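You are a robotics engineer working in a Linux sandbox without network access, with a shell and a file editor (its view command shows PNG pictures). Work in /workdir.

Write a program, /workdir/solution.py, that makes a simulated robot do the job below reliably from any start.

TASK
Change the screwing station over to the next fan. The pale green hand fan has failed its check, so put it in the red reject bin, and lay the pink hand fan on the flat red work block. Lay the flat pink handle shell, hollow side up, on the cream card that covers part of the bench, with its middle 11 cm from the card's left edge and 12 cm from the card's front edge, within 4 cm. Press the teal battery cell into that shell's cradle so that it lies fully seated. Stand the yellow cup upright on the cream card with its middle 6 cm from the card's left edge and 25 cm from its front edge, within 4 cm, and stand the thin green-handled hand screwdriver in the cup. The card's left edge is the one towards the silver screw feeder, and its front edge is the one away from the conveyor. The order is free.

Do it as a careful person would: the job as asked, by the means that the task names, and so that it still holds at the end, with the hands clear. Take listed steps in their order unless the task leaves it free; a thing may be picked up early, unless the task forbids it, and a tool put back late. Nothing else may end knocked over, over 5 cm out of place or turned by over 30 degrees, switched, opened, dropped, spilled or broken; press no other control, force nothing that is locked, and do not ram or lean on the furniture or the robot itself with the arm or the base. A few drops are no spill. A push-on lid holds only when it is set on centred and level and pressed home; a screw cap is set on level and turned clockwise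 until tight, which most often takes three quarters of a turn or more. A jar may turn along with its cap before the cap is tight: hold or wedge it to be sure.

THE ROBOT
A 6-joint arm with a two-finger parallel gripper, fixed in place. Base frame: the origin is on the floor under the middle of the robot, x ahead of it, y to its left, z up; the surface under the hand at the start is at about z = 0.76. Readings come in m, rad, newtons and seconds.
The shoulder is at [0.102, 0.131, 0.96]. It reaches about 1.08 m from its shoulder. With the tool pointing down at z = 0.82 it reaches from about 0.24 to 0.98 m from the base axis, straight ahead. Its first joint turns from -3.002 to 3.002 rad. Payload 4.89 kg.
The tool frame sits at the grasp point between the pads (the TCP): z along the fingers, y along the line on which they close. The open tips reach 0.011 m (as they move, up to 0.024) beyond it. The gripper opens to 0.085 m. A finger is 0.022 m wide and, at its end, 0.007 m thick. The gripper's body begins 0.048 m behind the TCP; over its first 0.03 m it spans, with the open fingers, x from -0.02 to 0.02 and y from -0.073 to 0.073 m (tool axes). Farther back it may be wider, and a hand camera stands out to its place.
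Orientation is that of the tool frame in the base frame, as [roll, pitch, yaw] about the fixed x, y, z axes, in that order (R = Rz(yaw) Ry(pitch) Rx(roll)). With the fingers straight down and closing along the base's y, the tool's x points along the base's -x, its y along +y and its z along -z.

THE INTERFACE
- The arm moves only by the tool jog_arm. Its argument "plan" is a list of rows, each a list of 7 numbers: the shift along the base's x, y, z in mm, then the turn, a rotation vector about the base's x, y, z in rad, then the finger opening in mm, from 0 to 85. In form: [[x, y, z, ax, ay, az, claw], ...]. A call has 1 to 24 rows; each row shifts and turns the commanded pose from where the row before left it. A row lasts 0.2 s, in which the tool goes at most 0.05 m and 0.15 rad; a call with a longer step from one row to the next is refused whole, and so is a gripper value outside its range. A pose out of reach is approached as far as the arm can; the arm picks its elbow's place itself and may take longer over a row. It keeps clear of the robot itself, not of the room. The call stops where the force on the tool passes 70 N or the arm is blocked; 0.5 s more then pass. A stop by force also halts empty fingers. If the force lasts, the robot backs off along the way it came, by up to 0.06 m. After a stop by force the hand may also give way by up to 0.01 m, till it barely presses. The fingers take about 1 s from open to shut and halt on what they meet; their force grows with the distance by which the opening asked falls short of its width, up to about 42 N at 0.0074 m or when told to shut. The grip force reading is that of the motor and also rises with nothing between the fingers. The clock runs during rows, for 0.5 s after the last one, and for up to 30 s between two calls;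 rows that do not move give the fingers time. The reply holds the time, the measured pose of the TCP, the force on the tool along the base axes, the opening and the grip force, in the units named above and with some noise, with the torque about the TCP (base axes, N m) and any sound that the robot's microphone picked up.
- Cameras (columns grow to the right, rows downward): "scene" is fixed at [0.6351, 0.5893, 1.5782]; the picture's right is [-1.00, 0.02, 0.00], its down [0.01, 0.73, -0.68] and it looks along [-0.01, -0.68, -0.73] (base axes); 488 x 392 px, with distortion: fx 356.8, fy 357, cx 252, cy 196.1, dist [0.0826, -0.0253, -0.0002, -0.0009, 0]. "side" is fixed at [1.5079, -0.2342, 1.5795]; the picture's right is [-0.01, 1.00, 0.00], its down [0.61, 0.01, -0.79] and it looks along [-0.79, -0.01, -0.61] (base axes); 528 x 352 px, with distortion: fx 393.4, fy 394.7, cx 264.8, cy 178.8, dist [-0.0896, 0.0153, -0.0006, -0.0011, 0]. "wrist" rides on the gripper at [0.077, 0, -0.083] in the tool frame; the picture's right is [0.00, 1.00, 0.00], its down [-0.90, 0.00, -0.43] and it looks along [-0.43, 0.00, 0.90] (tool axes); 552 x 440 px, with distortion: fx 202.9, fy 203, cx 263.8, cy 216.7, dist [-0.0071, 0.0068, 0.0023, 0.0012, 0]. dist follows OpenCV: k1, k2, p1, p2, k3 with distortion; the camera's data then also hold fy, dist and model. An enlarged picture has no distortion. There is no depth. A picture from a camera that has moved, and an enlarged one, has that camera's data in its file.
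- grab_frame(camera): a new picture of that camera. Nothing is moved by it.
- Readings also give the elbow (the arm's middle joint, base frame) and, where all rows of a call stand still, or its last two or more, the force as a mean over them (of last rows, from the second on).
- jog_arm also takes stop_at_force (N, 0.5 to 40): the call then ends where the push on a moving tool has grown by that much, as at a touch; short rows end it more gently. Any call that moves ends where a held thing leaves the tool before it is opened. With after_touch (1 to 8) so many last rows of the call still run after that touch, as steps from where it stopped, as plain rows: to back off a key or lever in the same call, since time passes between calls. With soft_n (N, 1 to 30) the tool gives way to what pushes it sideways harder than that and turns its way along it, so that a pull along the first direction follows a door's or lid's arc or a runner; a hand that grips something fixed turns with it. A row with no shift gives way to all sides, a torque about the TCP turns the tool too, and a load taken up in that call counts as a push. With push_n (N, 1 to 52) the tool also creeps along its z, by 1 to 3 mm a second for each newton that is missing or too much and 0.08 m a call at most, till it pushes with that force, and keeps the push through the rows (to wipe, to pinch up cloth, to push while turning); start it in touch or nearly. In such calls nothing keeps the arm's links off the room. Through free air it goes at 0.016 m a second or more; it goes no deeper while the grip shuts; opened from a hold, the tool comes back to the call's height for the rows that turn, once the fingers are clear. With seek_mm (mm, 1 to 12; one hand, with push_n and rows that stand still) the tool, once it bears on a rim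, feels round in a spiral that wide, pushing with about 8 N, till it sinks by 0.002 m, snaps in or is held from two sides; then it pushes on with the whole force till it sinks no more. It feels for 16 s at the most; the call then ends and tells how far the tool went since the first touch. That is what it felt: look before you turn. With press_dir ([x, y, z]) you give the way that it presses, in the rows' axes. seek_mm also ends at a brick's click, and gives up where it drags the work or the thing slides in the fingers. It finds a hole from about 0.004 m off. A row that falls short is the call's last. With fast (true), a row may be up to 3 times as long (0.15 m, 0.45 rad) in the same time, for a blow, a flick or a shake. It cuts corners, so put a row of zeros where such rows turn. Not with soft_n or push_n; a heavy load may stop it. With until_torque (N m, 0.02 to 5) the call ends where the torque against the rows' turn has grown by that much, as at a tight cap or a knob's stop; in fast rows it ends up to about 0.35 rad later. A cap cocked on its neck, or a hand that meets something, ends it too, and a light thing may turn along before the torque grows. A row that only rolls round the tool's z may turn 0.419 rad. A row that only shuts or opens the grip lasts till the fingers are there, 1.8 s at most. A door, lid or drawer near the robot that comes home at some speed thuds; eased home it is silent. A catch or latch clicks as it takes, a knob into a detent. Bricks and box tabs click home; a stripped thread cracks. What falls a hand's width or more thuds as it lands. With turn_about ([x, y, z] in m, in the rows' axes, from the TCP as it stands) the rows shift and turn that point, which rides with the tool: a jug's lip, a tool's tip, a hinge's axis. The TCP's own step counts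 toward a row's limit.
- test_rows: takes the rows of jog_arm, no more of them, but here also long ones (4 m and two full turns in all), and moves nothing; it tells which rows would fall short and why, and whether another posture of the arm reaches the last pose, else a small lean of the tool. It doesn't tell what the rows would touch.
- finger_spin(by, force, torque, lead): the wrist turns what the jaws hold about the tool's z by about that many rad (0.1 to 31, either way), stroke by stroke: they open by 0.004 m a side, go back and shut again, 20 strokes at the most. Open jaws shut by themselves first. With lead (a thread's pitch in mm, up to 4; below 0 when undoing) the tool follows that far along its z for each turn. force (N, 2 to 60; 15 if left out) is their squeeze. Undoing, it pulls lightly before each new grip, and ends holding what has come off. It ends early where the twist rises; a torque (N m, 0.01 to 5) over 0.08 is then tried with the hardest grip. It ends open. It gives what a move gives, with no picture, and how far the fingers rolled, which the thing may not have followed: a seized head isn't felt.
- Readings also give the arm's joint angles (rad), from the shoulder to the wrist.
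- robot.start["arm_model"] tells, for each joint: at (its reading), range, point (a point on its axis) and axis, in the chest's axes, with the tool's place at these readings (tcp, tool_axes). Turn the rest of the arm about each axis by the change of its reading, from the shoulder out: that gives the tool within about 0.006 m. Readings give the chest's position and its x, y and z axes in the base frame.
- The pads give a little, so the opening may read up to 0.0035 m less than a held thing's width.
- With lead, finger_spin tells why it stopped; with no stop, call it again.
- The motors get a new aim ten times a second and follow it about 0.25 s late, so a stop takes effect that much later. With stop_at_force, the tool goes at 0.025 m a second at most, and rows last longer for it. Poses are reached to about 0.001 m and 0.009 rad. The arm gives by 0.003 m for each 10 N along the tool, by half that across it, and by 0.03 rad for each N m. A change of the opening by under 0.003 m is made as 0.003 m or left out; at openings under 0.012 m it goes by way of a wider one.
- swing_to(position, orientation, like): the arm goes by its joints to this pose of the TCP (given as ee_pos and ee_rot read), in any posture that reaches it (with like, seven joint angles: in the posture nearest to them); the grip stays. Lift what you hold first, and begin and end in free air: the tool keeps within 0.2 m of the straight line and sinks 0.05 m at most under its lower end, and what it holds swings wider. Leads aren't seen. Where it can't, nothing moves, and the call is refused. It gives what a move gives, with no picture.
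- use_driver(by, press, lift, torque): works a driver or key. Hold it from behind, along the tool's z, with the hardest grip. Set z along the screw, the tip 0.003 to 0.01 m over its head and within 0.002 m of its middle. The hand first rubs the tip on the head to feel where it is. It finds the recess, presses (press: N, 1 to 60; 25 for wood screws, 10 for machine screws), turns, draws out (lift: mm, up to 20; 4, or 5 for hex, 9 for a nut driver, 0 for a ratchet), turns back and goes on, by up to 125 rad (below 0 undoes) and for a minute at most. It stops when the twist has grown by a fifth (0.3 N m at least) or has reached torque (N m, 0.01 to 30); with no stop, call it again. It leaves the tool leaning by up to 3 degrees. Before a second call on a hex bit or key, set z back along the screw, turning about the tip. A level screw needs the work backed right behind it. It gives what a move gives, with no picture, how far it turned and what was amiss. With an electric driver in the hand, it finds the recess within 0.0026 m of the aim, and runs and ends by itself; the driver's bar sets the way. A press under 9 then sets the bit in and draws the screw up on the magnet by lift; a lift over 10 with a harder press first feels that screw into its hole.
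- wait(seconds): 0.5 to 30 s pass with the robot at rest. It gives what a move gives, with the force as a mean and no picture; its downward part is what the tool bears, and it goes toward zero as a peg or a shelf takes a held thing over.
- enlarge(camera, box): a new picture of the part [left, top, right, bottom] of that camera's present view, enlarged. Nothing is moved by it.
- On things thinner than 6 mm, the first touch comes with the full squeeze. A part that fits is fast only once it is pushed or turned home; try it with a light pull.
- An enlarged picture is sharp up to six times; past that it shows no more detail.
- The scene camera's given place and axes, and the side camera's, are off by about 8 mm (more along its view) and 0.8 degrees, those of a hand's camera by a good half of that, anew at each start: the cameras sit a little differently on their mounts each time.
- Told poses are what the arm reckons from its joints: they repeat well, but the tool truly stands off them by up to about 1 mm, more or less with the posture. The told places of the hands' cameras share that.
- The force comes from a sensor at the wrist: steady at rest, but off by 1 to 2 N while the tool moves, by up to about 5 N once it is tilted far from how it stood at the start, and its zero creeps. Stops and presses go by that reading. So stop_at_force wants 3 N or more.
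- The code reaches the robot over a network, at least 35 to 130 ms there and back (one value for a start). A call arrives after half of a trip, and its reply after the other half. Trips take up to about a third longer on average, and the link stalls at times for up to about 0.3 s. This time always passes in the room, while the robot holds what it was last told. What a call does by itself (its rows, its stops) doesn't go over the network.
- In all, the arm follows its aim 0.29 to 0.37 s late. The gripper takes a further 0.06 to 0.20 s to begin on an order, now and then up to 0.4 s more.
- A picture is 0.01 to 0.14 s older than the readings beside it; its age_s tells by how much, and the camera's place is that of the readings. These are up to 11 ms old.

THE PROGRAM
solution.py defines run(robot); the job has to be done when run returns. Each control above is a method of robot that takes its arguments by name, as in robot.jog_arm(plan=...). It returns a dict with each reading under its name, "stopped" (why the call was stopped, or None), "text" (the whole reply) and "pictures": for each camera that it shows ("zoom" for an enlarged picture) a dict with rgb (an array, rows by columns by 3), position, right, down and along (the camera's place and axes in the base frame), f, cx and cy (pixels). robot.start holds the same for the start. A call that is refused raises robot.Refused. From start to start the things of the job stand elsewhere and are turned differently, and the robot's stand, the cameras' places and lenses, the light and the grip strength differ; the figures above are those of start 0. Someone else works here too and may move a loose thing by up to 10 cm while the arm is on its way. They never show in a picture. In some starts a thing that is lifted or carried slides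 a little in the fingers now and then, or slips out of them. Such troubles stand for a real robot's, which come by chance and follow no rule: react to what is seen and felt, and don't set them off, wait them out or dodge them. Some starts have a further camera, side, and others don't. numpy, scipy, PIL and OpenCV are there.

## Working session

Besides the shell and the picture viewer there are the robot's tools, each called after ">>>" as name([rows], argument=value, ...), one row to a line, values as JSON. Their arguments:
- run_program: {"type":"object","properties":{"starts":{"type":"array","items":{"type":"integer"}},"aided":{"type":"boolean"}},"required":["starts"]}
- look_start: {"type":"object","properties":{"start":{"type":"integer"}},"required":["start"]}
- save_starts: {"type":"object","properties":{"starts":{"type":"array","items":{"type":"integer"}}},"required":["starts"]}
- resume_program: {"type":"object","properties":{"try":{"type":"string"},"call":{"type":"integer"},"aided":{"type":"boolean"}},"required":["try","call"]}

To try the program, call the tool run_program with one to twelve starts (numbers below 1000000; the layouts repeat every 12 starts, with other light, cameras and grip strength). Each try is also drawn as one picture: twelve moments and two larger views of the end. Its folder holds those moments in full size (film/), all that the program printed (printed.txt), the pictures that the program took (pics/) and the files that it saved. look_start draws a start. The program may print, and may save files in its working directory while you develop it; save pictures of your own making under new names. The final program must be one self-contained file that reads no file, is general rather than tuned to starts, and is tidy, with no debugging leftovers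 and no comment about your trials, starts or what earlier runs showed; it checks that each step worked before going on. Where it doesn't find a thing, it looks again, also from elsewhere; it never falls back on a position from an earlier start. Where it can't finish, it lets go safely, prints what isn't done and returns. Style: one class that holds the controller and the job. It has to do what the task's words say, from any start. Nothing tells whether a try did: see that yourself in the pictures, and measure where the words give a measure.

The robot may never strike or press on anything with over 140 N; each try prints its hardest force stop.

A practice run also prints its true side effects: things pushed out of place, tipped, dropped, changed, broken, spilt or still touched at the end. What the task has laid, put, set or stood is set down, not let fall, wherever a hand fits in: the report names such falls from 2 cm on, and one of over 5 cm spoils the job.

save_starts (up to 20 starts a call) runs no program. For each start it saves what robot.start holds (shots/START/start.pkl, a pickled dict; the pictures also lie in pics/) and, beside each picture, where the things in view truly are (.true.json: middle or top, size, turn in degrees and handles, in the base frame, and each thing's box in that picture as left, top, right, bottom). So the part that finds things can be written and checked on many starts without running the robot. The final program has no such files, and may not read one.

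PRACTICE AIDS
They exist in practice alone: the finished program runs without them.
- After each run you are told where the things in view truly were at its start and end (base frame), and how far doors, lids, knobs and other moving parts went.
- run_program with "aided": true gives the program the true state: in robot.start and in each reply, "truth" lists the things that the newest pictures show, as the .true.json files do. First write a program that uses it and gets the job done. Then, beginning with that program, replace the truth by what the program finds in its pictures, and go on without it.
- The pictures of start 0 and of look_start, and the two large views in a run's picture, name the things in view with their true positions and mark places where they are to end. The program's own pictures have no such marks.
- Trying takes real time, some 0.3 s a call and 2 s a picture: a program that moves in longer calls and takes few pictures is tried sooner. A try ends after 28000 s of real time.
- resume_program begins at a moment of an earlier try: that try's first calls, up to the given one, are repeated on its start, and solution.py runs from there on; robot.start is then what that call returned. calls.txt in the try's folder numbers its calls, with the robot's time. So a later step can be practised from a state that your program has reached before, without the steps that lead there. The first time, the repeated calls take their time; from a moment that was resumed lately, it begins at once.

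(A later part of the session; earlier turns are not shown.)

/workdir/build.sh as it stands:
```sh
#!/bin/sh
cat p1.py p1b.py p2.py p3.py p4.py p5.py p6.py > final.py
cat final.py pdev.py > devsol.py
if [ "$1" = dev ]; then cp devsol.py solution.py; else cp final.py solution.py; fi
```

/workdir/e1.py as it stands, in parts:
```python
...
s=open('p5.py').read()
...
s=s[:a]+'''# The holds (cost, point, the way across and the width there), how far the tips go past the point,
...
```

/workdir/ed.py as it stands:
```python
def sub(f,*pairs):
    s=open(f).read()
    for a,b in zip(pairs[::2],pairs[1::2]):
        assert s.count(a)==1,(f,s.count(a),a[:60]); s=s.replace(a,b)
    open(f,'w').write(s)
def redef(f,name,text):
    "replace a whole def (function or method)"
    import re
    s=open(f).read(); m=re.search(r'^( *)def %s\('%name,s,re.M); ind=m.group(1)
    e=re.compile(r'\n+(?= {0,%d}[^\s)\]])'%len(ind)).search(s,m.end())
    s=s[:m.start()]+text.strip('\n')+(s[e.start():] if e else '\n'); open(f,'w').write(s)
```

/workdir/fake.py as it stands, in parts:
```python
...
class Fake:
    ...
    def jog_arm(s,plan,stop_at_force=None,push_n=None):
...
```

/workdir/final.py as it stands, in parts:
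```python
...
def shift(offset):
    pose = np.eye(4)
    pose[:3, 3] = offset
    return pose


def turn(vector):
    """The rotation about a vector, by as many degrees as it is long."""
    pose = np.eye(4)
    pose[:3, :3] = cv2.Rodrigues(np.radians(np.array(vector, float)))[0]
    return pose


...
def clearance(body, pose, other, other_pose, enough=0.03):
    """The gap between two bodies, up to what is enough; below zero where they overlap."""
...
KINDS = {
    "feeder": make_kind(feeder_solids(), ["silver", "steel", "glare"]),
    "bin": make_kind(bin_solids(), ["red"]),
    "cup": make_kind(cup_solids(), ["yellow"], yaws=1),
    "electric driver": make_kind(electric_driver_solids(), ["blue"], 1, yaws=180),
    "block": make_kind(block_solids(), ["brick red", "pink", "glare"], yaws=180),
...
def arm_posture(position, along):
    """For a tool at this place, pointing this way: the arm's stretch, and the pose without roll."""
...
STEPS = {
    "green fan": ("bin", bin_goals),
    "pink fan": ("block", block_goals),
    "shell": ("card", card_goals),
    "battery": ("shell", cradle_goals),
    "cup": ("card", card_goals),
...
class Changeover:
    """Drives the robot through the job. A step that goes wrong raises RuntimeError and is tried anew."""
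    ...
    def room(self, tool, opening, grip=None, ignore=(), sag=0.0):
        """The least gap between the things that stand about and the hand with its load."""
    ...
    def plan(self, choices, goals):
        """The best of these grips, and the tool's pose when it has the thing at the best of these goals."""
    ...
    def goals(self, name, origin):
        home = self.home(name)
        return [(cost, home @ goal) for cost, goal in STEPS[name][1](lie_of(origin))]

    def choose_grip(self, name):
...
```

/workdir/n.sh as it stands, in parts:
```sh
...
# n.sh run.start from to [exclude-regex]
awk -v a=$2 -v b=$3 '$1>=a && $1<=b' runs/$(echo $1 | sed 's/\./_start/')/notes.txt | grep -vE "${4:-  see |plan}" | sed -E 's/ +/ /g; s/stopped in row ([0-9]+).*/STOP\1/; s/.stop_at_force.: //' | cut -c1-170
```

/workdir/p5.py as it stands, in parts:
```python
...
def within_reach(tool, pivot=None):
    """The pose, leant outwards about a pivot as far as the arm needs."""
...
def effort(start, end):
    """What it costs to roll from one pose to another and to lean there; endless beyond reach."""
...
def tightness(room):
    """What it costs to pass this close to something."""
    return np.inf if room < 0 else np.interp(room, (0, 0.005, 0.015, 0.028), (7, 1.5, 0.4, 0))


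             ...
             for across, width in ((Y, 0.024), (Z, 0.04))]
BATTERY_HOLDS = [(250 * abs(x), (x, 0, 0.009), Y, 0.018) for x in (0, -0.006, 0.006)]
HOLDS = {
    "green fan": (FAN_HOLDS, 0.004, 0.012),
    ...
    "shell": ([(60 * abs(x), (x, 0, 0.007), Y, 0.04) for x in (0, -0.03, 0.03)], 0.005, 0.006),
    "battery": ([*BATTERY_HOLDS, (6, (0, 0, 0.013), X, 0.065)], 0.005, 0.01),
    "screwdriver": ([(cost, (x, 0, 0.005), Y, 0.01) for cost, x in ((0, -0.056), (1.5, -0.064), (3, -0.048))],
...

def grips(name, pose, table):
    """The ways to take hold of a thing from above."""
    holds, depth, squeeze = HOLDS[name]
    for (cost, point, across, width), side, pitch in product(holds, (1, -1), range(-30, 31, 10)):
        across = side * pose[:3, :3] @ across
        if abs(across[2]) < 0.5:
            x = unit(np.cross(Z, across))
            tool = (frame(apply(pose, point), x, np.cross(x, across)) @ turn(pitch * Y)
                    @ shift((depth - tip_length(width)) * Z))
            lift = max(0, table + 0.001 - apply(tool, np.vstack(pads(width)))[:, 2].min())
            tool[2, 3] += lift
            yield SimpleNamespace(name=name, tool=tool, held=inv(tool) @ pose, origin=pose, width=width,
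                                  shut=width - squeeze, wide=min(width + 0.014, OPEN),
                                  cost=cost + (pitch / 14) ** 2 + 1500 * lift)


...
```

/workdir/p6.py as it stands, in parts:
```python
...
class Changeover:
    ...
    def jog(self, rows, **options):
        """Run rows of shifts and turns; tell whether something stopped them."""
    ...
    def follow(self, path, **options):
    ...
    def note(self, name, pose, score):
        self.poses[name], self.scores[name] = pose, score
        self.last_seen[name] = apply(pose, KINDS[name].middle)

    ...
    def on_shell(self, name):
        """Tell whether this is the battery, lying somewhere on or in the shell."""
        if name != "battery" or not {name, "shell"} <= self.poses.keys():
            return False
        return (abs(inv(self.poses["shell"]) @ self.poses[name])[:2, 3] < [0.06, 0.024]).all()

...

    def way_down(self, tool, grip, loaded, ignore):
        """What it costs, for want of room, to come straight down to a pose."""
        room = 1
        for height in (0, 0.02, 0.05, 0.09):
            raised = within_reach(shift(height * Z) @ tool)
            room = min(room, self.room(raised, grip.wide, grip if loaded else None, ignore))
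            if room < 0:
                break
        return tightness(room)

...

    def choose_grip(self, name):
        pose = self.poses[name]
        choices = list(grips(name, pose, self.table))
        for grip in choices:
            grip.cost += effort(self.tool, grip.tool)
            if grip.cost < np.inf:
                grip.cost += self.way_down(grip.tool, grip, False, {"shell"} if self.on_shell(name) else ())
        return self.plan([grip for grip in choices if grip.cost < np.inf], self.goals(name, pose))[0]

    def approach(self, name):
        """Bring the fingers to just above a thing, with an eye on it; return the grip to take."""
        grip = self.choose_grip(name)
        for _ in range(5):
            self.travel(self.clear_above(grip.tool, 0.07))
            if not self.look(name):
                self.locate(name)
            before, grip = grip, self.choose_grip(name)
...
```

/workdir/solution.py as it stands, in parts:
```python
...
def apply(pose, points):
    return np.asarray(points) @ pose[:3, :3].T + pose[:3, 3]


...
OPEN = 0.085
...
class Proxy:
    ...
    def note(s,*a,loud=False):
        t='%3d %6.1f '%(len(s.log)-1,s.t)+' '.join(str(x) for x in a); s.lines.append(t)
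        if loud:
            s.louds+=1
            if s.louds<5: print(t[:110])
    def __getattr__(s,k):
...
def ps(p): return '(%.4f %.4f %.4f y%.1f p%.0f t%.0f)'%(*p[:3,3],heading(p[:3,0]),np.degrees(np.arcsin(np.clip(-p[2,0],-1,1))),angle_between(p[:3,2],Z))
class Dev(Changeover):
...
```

>>> run_program(starts=[74,77,73], aided=true)

```text
start 74: the program ran to its end; ended at 146 s after 64 calls; force stops 0; side effects: reject bin was pushed out of place; picture: runs/016_start74/film.png
truly, at the start (base frame, m): finished hand fan middle [0.882, -0.249, 0.81], turned -135.0 degrees; reject bin top [1.008, 0.243, 0.764], turned -127.0 degrees; screwless hand fan middle [0.721, -0.52, 0.784], turned -57.0 degrees; red work block top [0.884, -0.247, 0.79], turned -135.0 degrees; handle shell middle [0.452, -0.406, 0.766], turned 172.0 degrees; cream card cover top [0.651, -0.622, 0.76], turned -135.0 degrees; battery cell middle [0.636, -0.23, 0.769], turned 43.0 degrees; handle shell top [0.467, -0.409, 0.762], turned 172.0 degrees; screw cup middle [0.733, -0.12, 0.81], turned 70.0 degrees; small screwdriver middle [0.716, -0.278, 0.764], turned -136.0 degrees; screw cup top [0.733, -0.12, 0.764], turned 70.0 degrees; driver bit middle [0.666, -0.328, 0.777], turned to -0.0 degrees (shut 0.0, open 360.0)
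truly, at the end (base frame, m): finished hand fan middle [1.052, 0.231, 0.787], turned 119.0 degrees; reject bin top [1.015, 0.253, 0.764], turned -165.0 degrees; screwless hand fan middle [0.721, -0.52, 0.784], turned -57.0 degrees; red work block top [0.884, -0.247, 0.79], turned -135.0 degrees; handle shell middle [0.452, -0.406, 0.766], turned 172.0 degrees; cream card cover top [0.651, -0.622, 0.76], turned -135.0 degrees; battery cell middle [0.636, -0.23, 0.769], turned 43.0 degrees; handle shell top [0.467, -0.409, 0.762], turned 172.0 degrees; screw cup middle [0.733, -0.12, 0.81], turned 70.0 degrees; small screwdriver middle [0.716, -0.278, 0.764], turned -136.0 degrees; screw cup top [0.733, -0.12, 0.764], turned 70.0 degrees; reject bin middle [1.015, 0.253, 0.822], turned -165.0 degrees; trim strip middle [1.057, 0.221, 0.805], turned 119.0 degrees; fan button middle [1.033, 0.239, 0.788], slid to -0.0 (shut 0.0, open 0.001); fan head middle [1.009, 0.308, 0.792], turned to 0.3 degrees (shut 0.0, open 80.0); broken strip middle [1.004, 0.263, 0.765], turned -35.0 degrees
truly, parts that move: driver bit turns from 0 (shut) to 360 (open) degrees: -0 at the start, -0 to -0 on the way, -0 at the end; fan head turns from 0 (shut) to 80 (open) degrees: 40 at the start, 0 to 40 on the way, 0.3 at the end; start lever turns from 0 (shut) to 6 (open) degrees: -0 at the start, -0 to -0 on the way, -0 at the end; fan impeller turns from 0 (shut) to 360 (open) degrees: -0 at the start, -0 to -0 on the way, 0 at the end; feeder switch turns from -12 (shut) to 12 (open) degrees: 12 at the start, 12 to 12 on the way, 12 at the end; rail brush turns from -30 (shut) to 30 (open) degrees: -0 at the start, -0 to -0 on the way, -0 at the end; feeder drum turns from 0 (shut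) to 360 (open) degrees: -0 at the start, -0 to -0 on the way, -0 at the end; fan button slides from 0 (shut) to 1 (open) mm: -0 at the start, -0 to -0 on the way, -0 at the end
(None, True)

start 77: the program ran to its end; ended at 129 s after 60 calls; force stops 0; side effects: reject bin was pushed out of place; picture: runs/016_start77/film.png
truly, at the start (base frame, m): finished hand fan middle [0.847, -0.214, 0.81], turned -135.0 degrees; reject bin top [0.97, 0.249, 0.764], turned 59.0 degrees; screwless hand fan middle [0.685, -0.485, 0.784], turned -57.0 degrees; red work block top [0.848, -0.212, 0.79], turned -135.0 degrees; handle shell middle [0.357, -0.242, 0.766], turned 180.0 degrees; cream card cover top [0.615, -0.587, 0.76], turned -135.0 degrees; battery cell middle [0.601, -0.194, 0.769], turned 43.0 degrees; handle shell top [0.372, -0.242, 0.762], turned 180.0 degrees; screw cup middle [0.729, -0.088, 0.81], turned 82.0 degrees; small screwdriver middle [0.68, -0.243, 0.764], turned -137.0 degrees; screw cup top [0.729, -0.088, 0.764], turned 82.0 degrees; electric screwdriver middle [0.542, -0.398, 0.779], turned -130.0 degrees
truly, at the end (base frame, m): finished hand fan middle [1.049, 0.224, 0.787], turned 119.0 degrees; reject bin top [1.01, 0.257, 0.764], turned 15.0 degrees; screwless hand fan middle [0.685, -0.485, 0.784], turned -57.0 degrees; red work block top [0.848, -0.212, 0.79], turned -135.0 degrees; handle shell middle [0.357, -0.242, 0.766], turned 180.0 degrees; cream card cover top [0.615, -0.587, 0.76], turned -135.0 degrees; battery cell middle [0.601, -0.194, 0.769], turned 43.0 degrees; handle shell top [0.372, -0.242, 0.762], turned 180.0 degrees; screw cup middle [0.729, -0.088, 0.81], turned 82.0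 degrees; small screwdriver middle [0.68, -0.243, 0.764], turned -137.0 degrees; screw cup top [0.729, -0.088, 0.764], turned 82.0 degrees; reject bin middle [1.01, 0.257, 0.822], turned 15.0 degrees; trim strip middle [1.054, 0.214, 0.805], turned 119.0 degrees; fan button middle [1.03, 0.232, 0.788], slid to -0.0 (shut 0.0, open 0.001); fan head middle [1.007, 0.302, 0.793], turned to 0.1 degrees (shut 0.0, open 80.0); broken strip middle [0.998, 0.276, 0.765], turned 41.0 degrees
truly, parts that move: fan impeller turns from 0 (shut) to 360 (open) degrees: -0 at the start, -0 to -0 on the way, 0 at the end; fan head turns from 0 (shut) to 80 (open) degrees: 40 at the start, 0 to 40 on the way, 0.1 at the end; start lever turns from 0 (shut) to 6 (open) degrees: -0 at the start, -0 to -0 on the way, -0 at the end; power switch turns from -28 (shut) to 28 (open) degrees: 28 at the start, 28 to 28 on the way, 28 at the end; fan head turns from 0 (shut) to 80 (open) degrees: 40 at the start, 40 to 40 on the way, 40 at the end; fan head turns from 0 (shut) to 80 (open) degrees: 0 at the start, 0 to 0 on the way, 0 at the end; rail brush turns from -30 (shut) to 30 (open) degrees: -0 at the start, -0 to -0 on the way, -0 at the end; feeder switch turns from -12 (shut) to 12 (open) degrees: 12 at the start, 12 to 12 on the way, 12 at the end
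(None, True)

start 73: the program ran to its end; ended at 154 s after 73 calls; force stops 0; side effects: reject bin was pushed out of place; picture: runs/016_start73/film.png
truly, at the start (base frame, m): finished hand fan middle [0.847, -0.214, 0.81], turned -135.0 degrees; reject bin top [0.947, 0.106, 0.764], turned -26.0 degrees; screwless hand fan middle [0.685, -0.485, 0.784], turned -57.0 degrees; red work block top [0.848, -0.212, 0.79], turned -135.0 degrees; handle shell middle [0.451, -0.104, 0.766], turned 44.0 degrees; cream card cover top [0.615, -0.587, 0.76], turned -135.0 degrees; battery cell middle [0.601, -0.194, 0.769], turned 43.0 degrees; handle shell top [0.44, -0.114, 0.762], turned 44.0 degrees; screw cup middle [0.699, -0.043, 0.81], turned -68.0 degrees; small screwdriver middle [0.68, -0.242, 0.764], turned -136.0 degrees; screw cup top [0.699, -0.043, 0.764], turned -68.0 degrees
truly, at the end (base frame, m): finished hand fan middle [1.069, 0.072, 0.787], turned 112.0 degrees; reject bin top [1.035, 0.112, 0.764], turned 6.0 degrees; screwless hand fan middle [0.685, -0.485, 0.784], turned -57.0 degrees; red work block top [0.848, -0.212, 0.79], turned -135.0 degrees; handle shell middle [0.451, -0.104, 0.766], turned 44.0 degrees; cream card cover top [0.615, -0.587, 0.76], turned -135.0 degrees; battery cell middle [0.601, -0.194, 0.769], turned 43.0 degrees; handle shell top [0.44, -0.114, 0.762], turned 44.0 degrees; screw cup middle [0.699, -0.043, 0.81], turned -68.0 degrees; small screwdriver middle [0.68, -0.242, 0.764], turned -136.0 degrees; screw cup top [0.699, -0.043, 0.764], turned -68.0 degrees; reject bin middle [1.035, 0.112, 0.822], turned 6.0 degrees; trim strip middle [1.073, 0.061, 0.805], turned 112.0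 degrees; fan button middle [1.052, 0.082, 0.788], slid to -0.0 (shut 0.0, open 0.001); fan head middle [1.036, 0.153, 0.792], turned to 0.5 degrees (shut 0.0, open 80.0); broken strip middle [1.029, 0.116, 0.765], turned -22.0 degrees
truly, parts that move: fan head turns from 0 (shut) to 80 (open) degrees: 40 at the start, 0 to 40 on the way, 0.5 at the end; start lever turns from 0 (shut) to 6 (open) degrees: -0 at the start, -0 to -0 on the way, -0 at the end; direction switch slides from 0 (shut) to 8 (open) mm: -0 at the start, -0 to -0 on the way, -0 at the end; power switch turns from -28 (shut) to 28 (open) degrees: 28 at the start, 28 to 28 on the way, 28 at the end; driver bit turns from 0 (shut) to 360 (open) degrees: -0 at the start, -0 to -0 on the way, -0 at the end; fan impeller turns from 0 (shut) to 360 (open) degrees: -0 at the start, -0 to -0 on the way, 0 at the end; feeder switch turns from -12 (shut) to 12 (open) degrees: 12 at the start, 12 to 12 on the way, 12 at the end; rail brush turns from -30 (shut) to 30 (open) degrees: -0 at the start, -0 to -0 on the way, -0 at the end
(None, True)
```

```bash
cd /workdir && cat > tp.py <<'EOF'
from final import *
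import sys,time
D=[((.615,-.587),(.786,.142),(.528,-.206),(.678,-.032)),((.615,-.587),(.947,.106),(.451,-.104),(.699,-.043)),((.651,-.622),(1.008,.243),(.452,-.406),(.733,-.12)),((.58,-.551),(.877,.218),(.473,-.234),(.678,-.06)),((.615,-.587),(.885,.148),(.423,-.219),(.722,-.1)),((.615,-.587),(.97,.249),(.357,-.242),(.729,-.088)),((.615,-.587),(1.02,.2),(.319,-.327),(.67,-.057)),((.58,-.551),(.922,.176),(.366,-.383),(.636,-.004)),((.58,-.551),(.892,.271),(.474,-.176),(.679,-.03)),((.58,-.551),(.967,.178),(.442,-.095),(.71,-.048)),((.615,-.657),(1.015,.074),(.542,-.318),(.711,-.127)),((.651,-.551),(1.001,.152),(.551,-.061),(.745,-.035))]
D=np.array(D); R=turn(-45*Z)[:2,:2]; rel=(D[:,1:]-D[:,:1])@R; lo,hi=rel.min(0)-.02,rel.max(0)+.02
def layout(seed,move=False,gap=.008):
    rng=np.random.default_rng(seed)
    c=np.r_[np.array([.615,-.587])+R@[rng.choice([-.05,0,.05]),rng.choice([-.05,0,0,0,.05])],.76]
    P={'feeder':shift(c+[.35,.201,0])@turn(135*Z),'electric driver':shift(c+[-.073,.19,0])@turn(50*Z),'block':shift(c+[.233,.375,0])@turn(48*Z),'green fan':shift(c+[.232,.373,.03])@turn(-135*Z),
       'pink fan':shift(c+[.07,.102,0])@turn(-57*Z)@KINDS['pink fan'].rests[1],'battery':shift(c+[-.014,.393,0])@turn(133*Z),'screwdriver':shift(c+[.065,.345,0])@turn(SD*Z)}
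    ok=lambda k,p:all(clearance(KINDS[k].body,shift(.0*Z)@p,KINDS[o].body,P[o])>gap for o in P if o!=k)
    for i,k in enumerate(('bin','shell','cup')):
        while 1:
            p=shift(c+np.r_[R@rng.uniform(lo[i],hi[i]),0])@turn(rng.uniform(0,360)*Z)
            if ok(k,p) and norm(p[:2,3])<1.07: P[k]=p; break
    mv=''
    if move:
        k=mv=rng.choice(['shell','battery','cup','screwdriver','pink fan'])
        while 1:
            p=shift(turn(rng.uniform(0,360)*Z)[:3,0]*rng.uniform(.04,.1))@P[k]@turn(rng.uniform(-20,20)*Z)
            if ok(k,p): P[k]=p; break
    return c,P,mv
SD=float(sys.argv[3]) if len(sys.argv)>3 else -136
if __name__=='__main__':
  print(lo.round(2).tolist(),hi.round(2).tolist())
  for seed in range(int(sys.argv[1]),int(sys.argv[2])):
    J=Changeover.__new__(Changeover); J.table=.76; J.grip=None
    c,J.poses,mv=layout(seed,True)
    J.card=SimpleNamespace(frame=shift(c)@turn(-45*Z)@shift([.015,-.07,0]),size=np.array([.435,.59]),left=1)
    for n in STEPS:
        t=arm_posture(J.poses[n][:3,3]+.17*Z,-Z)[1]; J.reading={'ee_pos':t[:3,3],'ee_rot':Rotation.from_matrix(t[:3,:3]).as_euler('xyz')}
        try:
            g=J.choose_grip(n); t=J.plan([g],J.goals(n,g.origin))[1]
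            r=J.room(g.tool,g.wide,None,{n})
            if r<.004 or g.width==.065: print(seed,mv,'tight',n,round(r,4),g.width)
            J.poses[n]=t@g.held
        except RuntimeError:
            near={o:round(clearance(KINDS[n].body,J.poses[n],KINDS[o].body,J.poses[o],.08),3) for o in J.poses if o!=n}
            print(seed,mv,'FAIL',n,J.poses[n][:2,3].round(3),{o:float(v) for o,v in near.items() if v<.06},flush=True); break
  print('cpu',time.process_time())
EOF
grep -m1 "SEE screwdriver" runs/014_start72/notes.txt; export OMP_NUM_THREADS=1; (timeout 560 python3 tp.py 0 150 > tp1.txt &  timeout 560 python3 tp.py 150 300 > tp2.txt; wait); cat tp1.txt tp2.txt
```

```text
125  254.3   SEE screwdriver True (0.6808 -0.2429 0.7608 y-46.1 p-0 t0) 0.97 d0.1
[[-0.41, 0.62], [-0.48, -0.05], [-0.37, 0.39]] [[-0.21, 0.88], [-0.25, 0.3], [-0.24, 0.47]]
0 cup tight battery 0.0106 0.065
18 pink fan tight shell 0.0005 0.04
32 screwdriver FAIL screwdriver [ 0.704 -0.278] {'electric driver': 0.015, 'block': 0.011, 'pink fan': 0.024}
36 screwdriver FAIL screwdriver [ 0.704 -0.242] {'electric driver': 0.032, 'block': 0.008, 'pink fan': 0.02}
46 screwdriver tight screwdriver 0.0008 0.01
50 screwdriver FAIL screwdriver [ 0.791 -0.214] {'electric driver': 0.03, 'block': 0.011, 'pink fan': 0.019}
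61 screwdriver tight screwdriver 0.0034 0.01
77 screwdriver tight screwdriver 0.0007 0.01
100 screwdriver FAIL shell [ 0.539 -0.374] {'electric driver': 0.014, 'screwdriver': 0.037}
[[-0.41, 0.62], [-0.48, -0.05], [-0.37, 0.39]] [[-0.21, 0.88], [-0.25, 0.3], [-0.24, 0.47]]
153 battery tight battery 0.0039 0.018
185 screwdriver FAIL screwdriver [ 0.702 -0.132] {'electric driver': 0.032, 'block': 0.009, 'pink fan': 0.021}
197 screwdriver tight screwdriver 0.0017 0.01
259 cup tight battery 0.0106 0.065
261 cup tight shell 0.004 0.04
274 battery tight battery 0.0106 0.065
280 screwdriver FAIL screwdriver [ 0.76  -0.184] {'electric driver': 0.022, 'block': 0.01, 'pink fan': 0.022}
```

```bash
cd /workdir && export OMP_NUM_THREADS=1; (timeout 570 python3 tp.py 0 150 -46 > tp1.txt &  timeout 570 python3 tp.py 150 300 -46 > tp2.txt; wait); cat tp1.txt tp2.txt; grep -h MOVED runs/00[89]*/notes.txt runs/010*/notes.txt | awk '$NF>25' | cut -c1-110
```

```text
[[-0.41, 0.62], [-0.48, -0.05], [-0.37, 0.39]] [[-0.21, 0.88], [-0.25, 0.3], [-0.24, 0.47]]
18 pink fan tight shell 0.0005 0.04
31 battery tight battery 0.0004 0.018
64 cup tight battery 0.0004 0.018
100 screwdriver FAIL shell [ 0.539 -0.374] {'electric driver': 0.014}
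 80  157.0    truth shell [0.386, -0.329, 0.766] 79.0 0 MOVED 67
 97  187.7    truth battery [0.571, -0.146, 0.769] 43.0 90 MOVED 57
 90  182.1    truth battery [0.561, -0.159, 0.769] 45.0 90 MOVED 53
 91  183.0    truth battery [0.53, -0.132, 0.769] 46.0 90 MOVED 41
101  201.2    truth battery [0.556, -0.163, 0.769] -130.0 90 MOVED 55
102  202.2    truth battery [0.522, -0.152, 0.769] 50.0 90 MOVED 36
 80  171.3    truth shell [0.534, -0.119, 0.766] 94.0 0 MOVED 60
179  357.6    truth cup [0.829, -0.501, 0.81] -16.0 0 MOVED 28
262  521.6    truth screwdriver [0.844, -0.512, 0.865] -4.0 26 MOVED 31
263  523.8    truth screwdriver [0.813, -0.491, 0.865] -19.0 26 MOVED 37
265  527.2    truth screwdriver [0.813, -0.492, 0.834] -20.0 26 MOVED 30
 99  200.1    truth battery [0.55, -0.262, 0.769] 55.0 90 MOVED 85
```

```bash
cd /workdir && for f in $(grep -l "slipped" runs/0*/notes.txt); do echo $f; grep -E "jog|slipped| put$|held" $f | grep -B4 slipped | grep -v " put$" | sed -E 's/ +/ /g; s/stopped in row ([0-9]+).*/STOP\1/; s/F \[[^]]*\]//' | cut -c1-110 | grep -v '^--' ; done | head -90
```

```text
runs/007_start2/notes.txt
152 326.7 jog 1 [0.6753, -0.2329, 0.8159]  g 24.0 0.0243 0.0 
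153 328.9 jog 7 {'stop_at_force': 4.5} [0.676, -0.2337, 0.7868]  g 24.0 0.0243 0.1 
154 330.2 jog 1 [0.6759, -0.2339, 0.788]  g 0.0 0.0097 32.8 
155 331.6 jog 4 [0.6753, -0.2334, 0.8203]  g 0.0 0.0 24.4 STOP4
155 331.6 TROUBLE RuntimeError: the screwdriver slipped out of the fingers
164 346.7 jog 1 [0.6728, -0.2355, 0.8168]  g 24.0 0.0236 0.1 
165 348.8 jog 7 {'stop_at_force': 4.5} [0.6727, -0.2351, 0.7859]  g 24.0 0.0236 0.1 
166 350.3 jog 1 [0.6726, -0.2352, 0.7873]  g 0.0 0.0097 32.3 
167 352.6 jog 7 [0.6727, -0.2351, 0.8705]  g 0.0 0.0 26.8 STOP7
167 352.6 TROUBLE RuntimeError: the screwdriver slipped out of the fingers
runs/008_start39/notes.txt
134 284.6 jog 19 [0.7331, -0.4791, 1.0303]  g 0.0 0.0101 35.4 
134 284.6 held screwdriver [0.773, -0.519, 1.008] -135.0 90 [-56.5 -0.1 22.2] 
136 286.6 jog 24 [0.734, -0.4799, 1.0293]  g 0.0 0.0 26.5 STOP4
136 286.6 held screwdriver [0.737, -0.648, 0.767] -42.0 91 [-125.6 -109.9 263.1] SLID [ -69.1 -109.8 240.9]
136 286.6 TROUBLE the screwdriver slipped out of the fingers
runs/008_start42/notes.txt
159 315.4 jog 16 [0.7544, -0.5132, 1.0305]  g 0.0 0.0099 25.1 
159 315.4 held screwdriver [0.794, -0.553, 1.011] -135.0 93 [-55.2 -0.2 22. ] 
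161 318.0 jog 24 [0.7575, -0.5137, 1.0291]  g 0.0 0.0 19.7 STOP8
161 318.0 held screwdriver [0.781, -0.541, 0.843] 97.0 156 [-17.2 -11.9 188.4] SLID [ 38. -11.7 166.4]
161 318.0 TROUBLE the screwdriver slipped out of the fingers
runs/008_start45/notes.txt
 66 135.7 held pink fan [0.65, -0.45, 0.823] -57.0 4 [-13.4 -0.1 19. ] 
 67 138.1 jog 20 [0.7135, -0.3779, 0.9188]  g 12.0 0.0115 0.0 STOP8
 67 138.1 held pink fan [0.684, -0.421, 0.784] -55.0 4 [-15.8 -48.5 135.3] SLID [ -2.4 -48.4 116.3]
 67 138.1 TROUBLE the pink fan slipped out of the fingers
runs/008_start47/notes.txt
138 293.8 held screwdriver [0.716, -0.207, 0.803] -136.0 90 [-55.9 0.9 23.2] 
139 297.5 jog 24 [0.7036, -0.2638, 0.9131]  g 0.0 0.0 30.0 STOP15
139 297.5 held screwdriver [0.733, -0.311, 0.764] 5.0 90 [-45.4 -17.6 151.5] SLID [ 10.5 -18.5 128.3]
139 297.5 TROUBLE the screwdriver slipped out of the fingers
runs/009_start48/notes.txt
 70 141.5 jog 7 {'stop_at_force': 4.5} [0.5273, -0.208, 0.7852]  g 54.0 0.0541 0.1 
 71 143.7 jog 1 [0.5273, -0.2078, 0.7866]  g 34.0 0.0384 22.2 
 72 145.4 jog 5 [0.5273, -0.2081, 0.8248]  g 34.0 0.0339 0.1 STOP5
 72 145.4 held shell [0.527, -0.207, 0.766] -42.0 0 [ 1.5 0.6 58.8] 
 72 145.4 TROUBLE the shell slipped out of the fingers
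runs/009_start49/notes.txt
 40 73.3 jog 7 {'stop_at_force': 4.5} [0.8514, -0.2051, 0.8304]  g 38.0 0.0381 0.1 
 41 74.6 jog 1 [0.8513, -0.2051, 0.8307]  g 12.0 0.024 35.0 
 42 76.1 jog 4 [0.8511, -0.205, 0.8603]  g 12.0 0.0121 0.1 STOP4
 42 76.1 held green fan [0.846, -0.21, 0.81] -134.0 0 [ 7.6 0.3 50.2] 
 42 76.1 TROUBLE the green fan slipped out of the fingers
 94 177.9 held shell [0.448, -0.101, 0.804] 43.0 2 [-4.4 1.3 19.8] 
 95 180.2 jog 22 [0.4961, -0.1965, 0.8247]  g 34.0 0.0341 0.0 STOP8
 95 180.2 held shell [0.476, -0.152, 0.766] 38.0 0 [-8.3 47.8 59. ] SLID [-3.9 46.5 39.2]
 95 180.2 TROUBLE the shell slipped out of the fingers
runs/009_start55/notes.txt
 42 75.6 jog 7 {'stop_at_force': 4.5} [0.8227, -0.1683, 0.8306]  g 38.0 0.0384 0.2 
 43 76.8 jog 1 [0.8227, -0.1683, 0.8308]  g 12.0 0.0239 33.8 
 44 78.6 jog 4 [0.8227, -0.1681, 0.861]  g 12.0 0.0125 0.1 STOP4
 44 78.6 held green fan [0.814, -0.177, 0.81] -133.0 0 [12.6 0.2 50.9] 
 44 78.6 TROUBLE the green fan slipped out of the fingers
 77 141.3 held pink fan [0.65, -0.448, 0.814] -57.0 4 [-12.8 1. 11.8] 
 78 143.2 jog 20 [0.6927, -0.3959, 0.8773]  g 12.0 0.0125 0.0 STOP7
 78 143.2 held pink fan [0.675, -0.43, 0.784] -56.0 4 [-16.8 -34.1 93.5] SLID [ -4. -35.1 81.7]
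 78 143.2 TROUBLE the pink fan slipped out of the fingers
runs/010_start63/notes.txt
221 507.0 held battery [0.565, -0.158, 0.808] 43.0 90 [-6. 0.1 20.6] 
222 509.7 jog 12 [0.4875, -0.2834, 0.8589]  g 8.0 0.0084 0.2 STOP9
222 509.7 held battery [0.508, -0.251, 0.769] 14.0 90 [28.3 25.5 90. ] SLID [34.3 25.4 69.4]
222 509.7 TROUBLE the battery slipped out of the fingers
runs/010_start70/notes.txt
 80 158.8 held shell [0.542, -0.318, 0.815] 74.0 2 [-1. -0.4 19.9] 
 81 162.2 jog 14 [0.6347, -0.531, 0.8159]  g 34.0 0.0336 0.0 STOP14
 81 162.2 held shell [0.633, -0.527, 0.766] 75.0 0 [ 3.4 -2.4 49.9] SLID [ 4.4 -2. 30. ]
 81 162.2 TROUBLE the shell slipped out of the fingers
runs/014_start80/notes.txt
 85 174.3 jog 1 [0.407, -0.1531, 0.786]  g 34.0 0.0388 15.8 
 86 175.8 jog 4 [0.4064, -0.1527, 0.8146]  g 34.0 0.0388 14.6 
 87 177.8 jog 19 [0.4522, -0.2147, 0.8321]  g 34.0 0.034 0.1 STOP7
 87 177.8 TROUBLE the shell slipped out of the fingers
116 225.7 jog 1 [0.5622, -0.155, 0.7883]  g 8.0 0.0177 33.0 
117 227.4 jog 5 [0.5617, -0.1546, 0.8284]  g 8.0 0.0177 33.0 
118 230.4 jog 20 [0.5994, -0.3608, 0.8536]  g 8.0 0.0084 0.2 STOP12
118 230.4 TROUBLE the battery slipped out of the fingers
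runs/014_start83/notes.txt
 86 175.0 jog 1 [0.5096, -0.1474, 0.8153]  g 54.0 0.0544 0.1 
 88 177.3 jog 7 {'stop_at_force': 4.5} [0.51, -0.1475, 0.7853]  g 54.0 0.0544 0.0 
 89 179.4 jog 1 [0.5101, -0.1475, 0.7858]  g 34.0 0.0391 12.8 
 90 181.1 jog 4 [0.5096, -0.1473, 0.8148]  g 34.0 0.034 0.1 STOP4
 90 181.1 TROUBLE the shell slipped out of the fingers
119 231.3 jog 1 [0.6314, -0.1544, 0.788]  g 8.0 0.0175 18.6 
120 233.0 jog 5 [0.6312, -0.1544, 0.8293]  g 8.0 0.0175 18.9 
121 236.0 jog 19 [0.643, -0.32, 0.8572]  g 8.0 0.0076 0.0 STOP10
121 236.0 TROUBLE the battery slipped out of the fingers
```

```bash
cd /workdir && python3 - <<'EOF'
from ed import *
sub('p5.py','''BATTERY_HOLDS = [(250 * abs(x), (x, 0, 0.009), Y, 0.018) for x in (0, -0.006, 0.006)]
''','''BATTERY_HOLDS = [*((250 * abs(x), (x, 0, 0.009), Y, 0.018) for x in (0, -0.006, 0.006)),
                 *((4 + 100 * abs(y), (0, y, 0.013), X, 0.065) for y in (0, -0.006, 0.006))]
''','([*BATTERY_HOLDS, (6, (0, 0, 0.013), X, 0.065)], 0.005, 0.01)','(BATTERY_HOLDS, 0.005, 0.01)',
'''def grips(name, pose, table):
    """The ways to take hold of a thing from above."""''','''def grips(name, pose, table, play):
    """The ways to take hold of a thing from above, with the fingers opened so much wider than it is."""''',
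'min(width + 0.014, OPEN)','min(width + play, OPEN)')
redef('p6.py','way_down','''
    def way_down(self, tool, grip, loaded, ignore, allowance=0.0):
        """What it costs, for want of room, to come straight down to a pose."""
        room = 1
        for height in (0, 0.02, 0.05, 0.09):
            raised = within_reach(shift(height * Z) @ tool)
            room = min(room, allowance + self.room(raised, grip.wide, grip if loaded else None, ignore))
            if room < 0:
                break
        return tightness(room)
''')
redef('p6.py','choose_grip','''
    def choose_grip(self, name):
        """The best grip with room to spare, or else one that has to feel its way past a neighbour."""
        pose, ignore = self.poses[name], {"shell"} if self.on_shell(name) else ()
        for play, allowance in ((0.014, 0), (0.007, 0.005), (0.007, 0.012)):
            choices = []
            for grip in grips(name, pose, self.table, play):
                grip.cost += effort(self.tool, grip.tool)
                if grip.cost < np.inf:
                    grip.cost += self.way_down(grip.tool, grip, False, ignore, allowance)
                if grip.cost < np.inf:
                    choices.append(grip)
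            if choices:
                return self.plan(choices, self.goals(name, pose))[0]
        raise RuntimeError("the fingers cannot get at it")
''')
EOF
cat > px4.py <<'EOF'
CAP=620
import zlib
def _follow(s,path,**o):
    g=s.grip
    if not hasattr(s,'left'): s.left=dict(DROPS); s.rng=np.random.default_rng(zlib.crc32(s.robot.start['pictures']['wrist']['rgb'].tobytes()))
    if g and not o and s.left.get(g.name) and norm((path[-1]-s.tool)[:2,3])>.1:
        low=[i for i,p in enumerate(path[:-2]) if apply(p@g.held,KINDS[g.name].body.corners)[:,2].min()<s.table+.085]
        near=[i for i in low if s.room(shift((s.table-apply(path[i]@g.held,KINDS[g.name].body.corners)[:,2].min())*Z)@path[i],g.width,g)<.025]
        if low:
            s.left[g.name]-=1; k=s.rng.choice(near or low); rows=[]
            for i,(a,b) in enumerate(zip([s.tool,*path],path[:k+3])):
                st=1000*(b[:3,3]-a[:3,3]); sp=Rotation.from_matrix(b[:3,:3]@a[:3,:3].T).as_rotvec(); n=1+int(max(norm(st)/49,norm(sp)/.147))
                rows+=[[*map(float,np.r_[st,sp]/n),1000*float(s.opening if i<k else min(.085,g.width+.012))]]*n
            for i in range(0,len(rows),24): s.reading=s.robot.jog_arm(plan=rows[i:i+24])
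            s.robot.note('DROP',g.name,ps(path[k]@g.held)); s.jog([np.zeros(6)]*6)
    return Changeover.follow(s,path,**o)
Dev.follow=_follow
DROPS={'pink fan':1,'shell':1,'battery':2,'cup':1,'screwdriver':1}
EOF
./build.sh dev; export OMP_NUM_THREADS=1; python3 tp.py 100 101 -46; python3 tp.py 32 37 -136; cat px4.py >> solution.py; sed -i 's/if s.louds<5: print/if s.louds<1: print/' solution.py
```

```text
[[-0.41, 0.62], [-0.48, -0.05], [-0.37, 0.39]] [[-0.21, 0.88], [-0.25, 0.3], [-0.24, 0.47]]
100 screwdriver tight shell -0.0001 0.04
cpu 4.373064941
[[-0.41, 0.62], [-0.48, -0.05], [-0.37, 0.39]] [[-0.21, 0.88], [-0.25, 0.3], [-0.24, 0.47]]
32 screwdriver tight screwdriver -0.002 0.01
36 screwdriver tight screwdriver -0.0097 0.01
cpu 22.60657006
```

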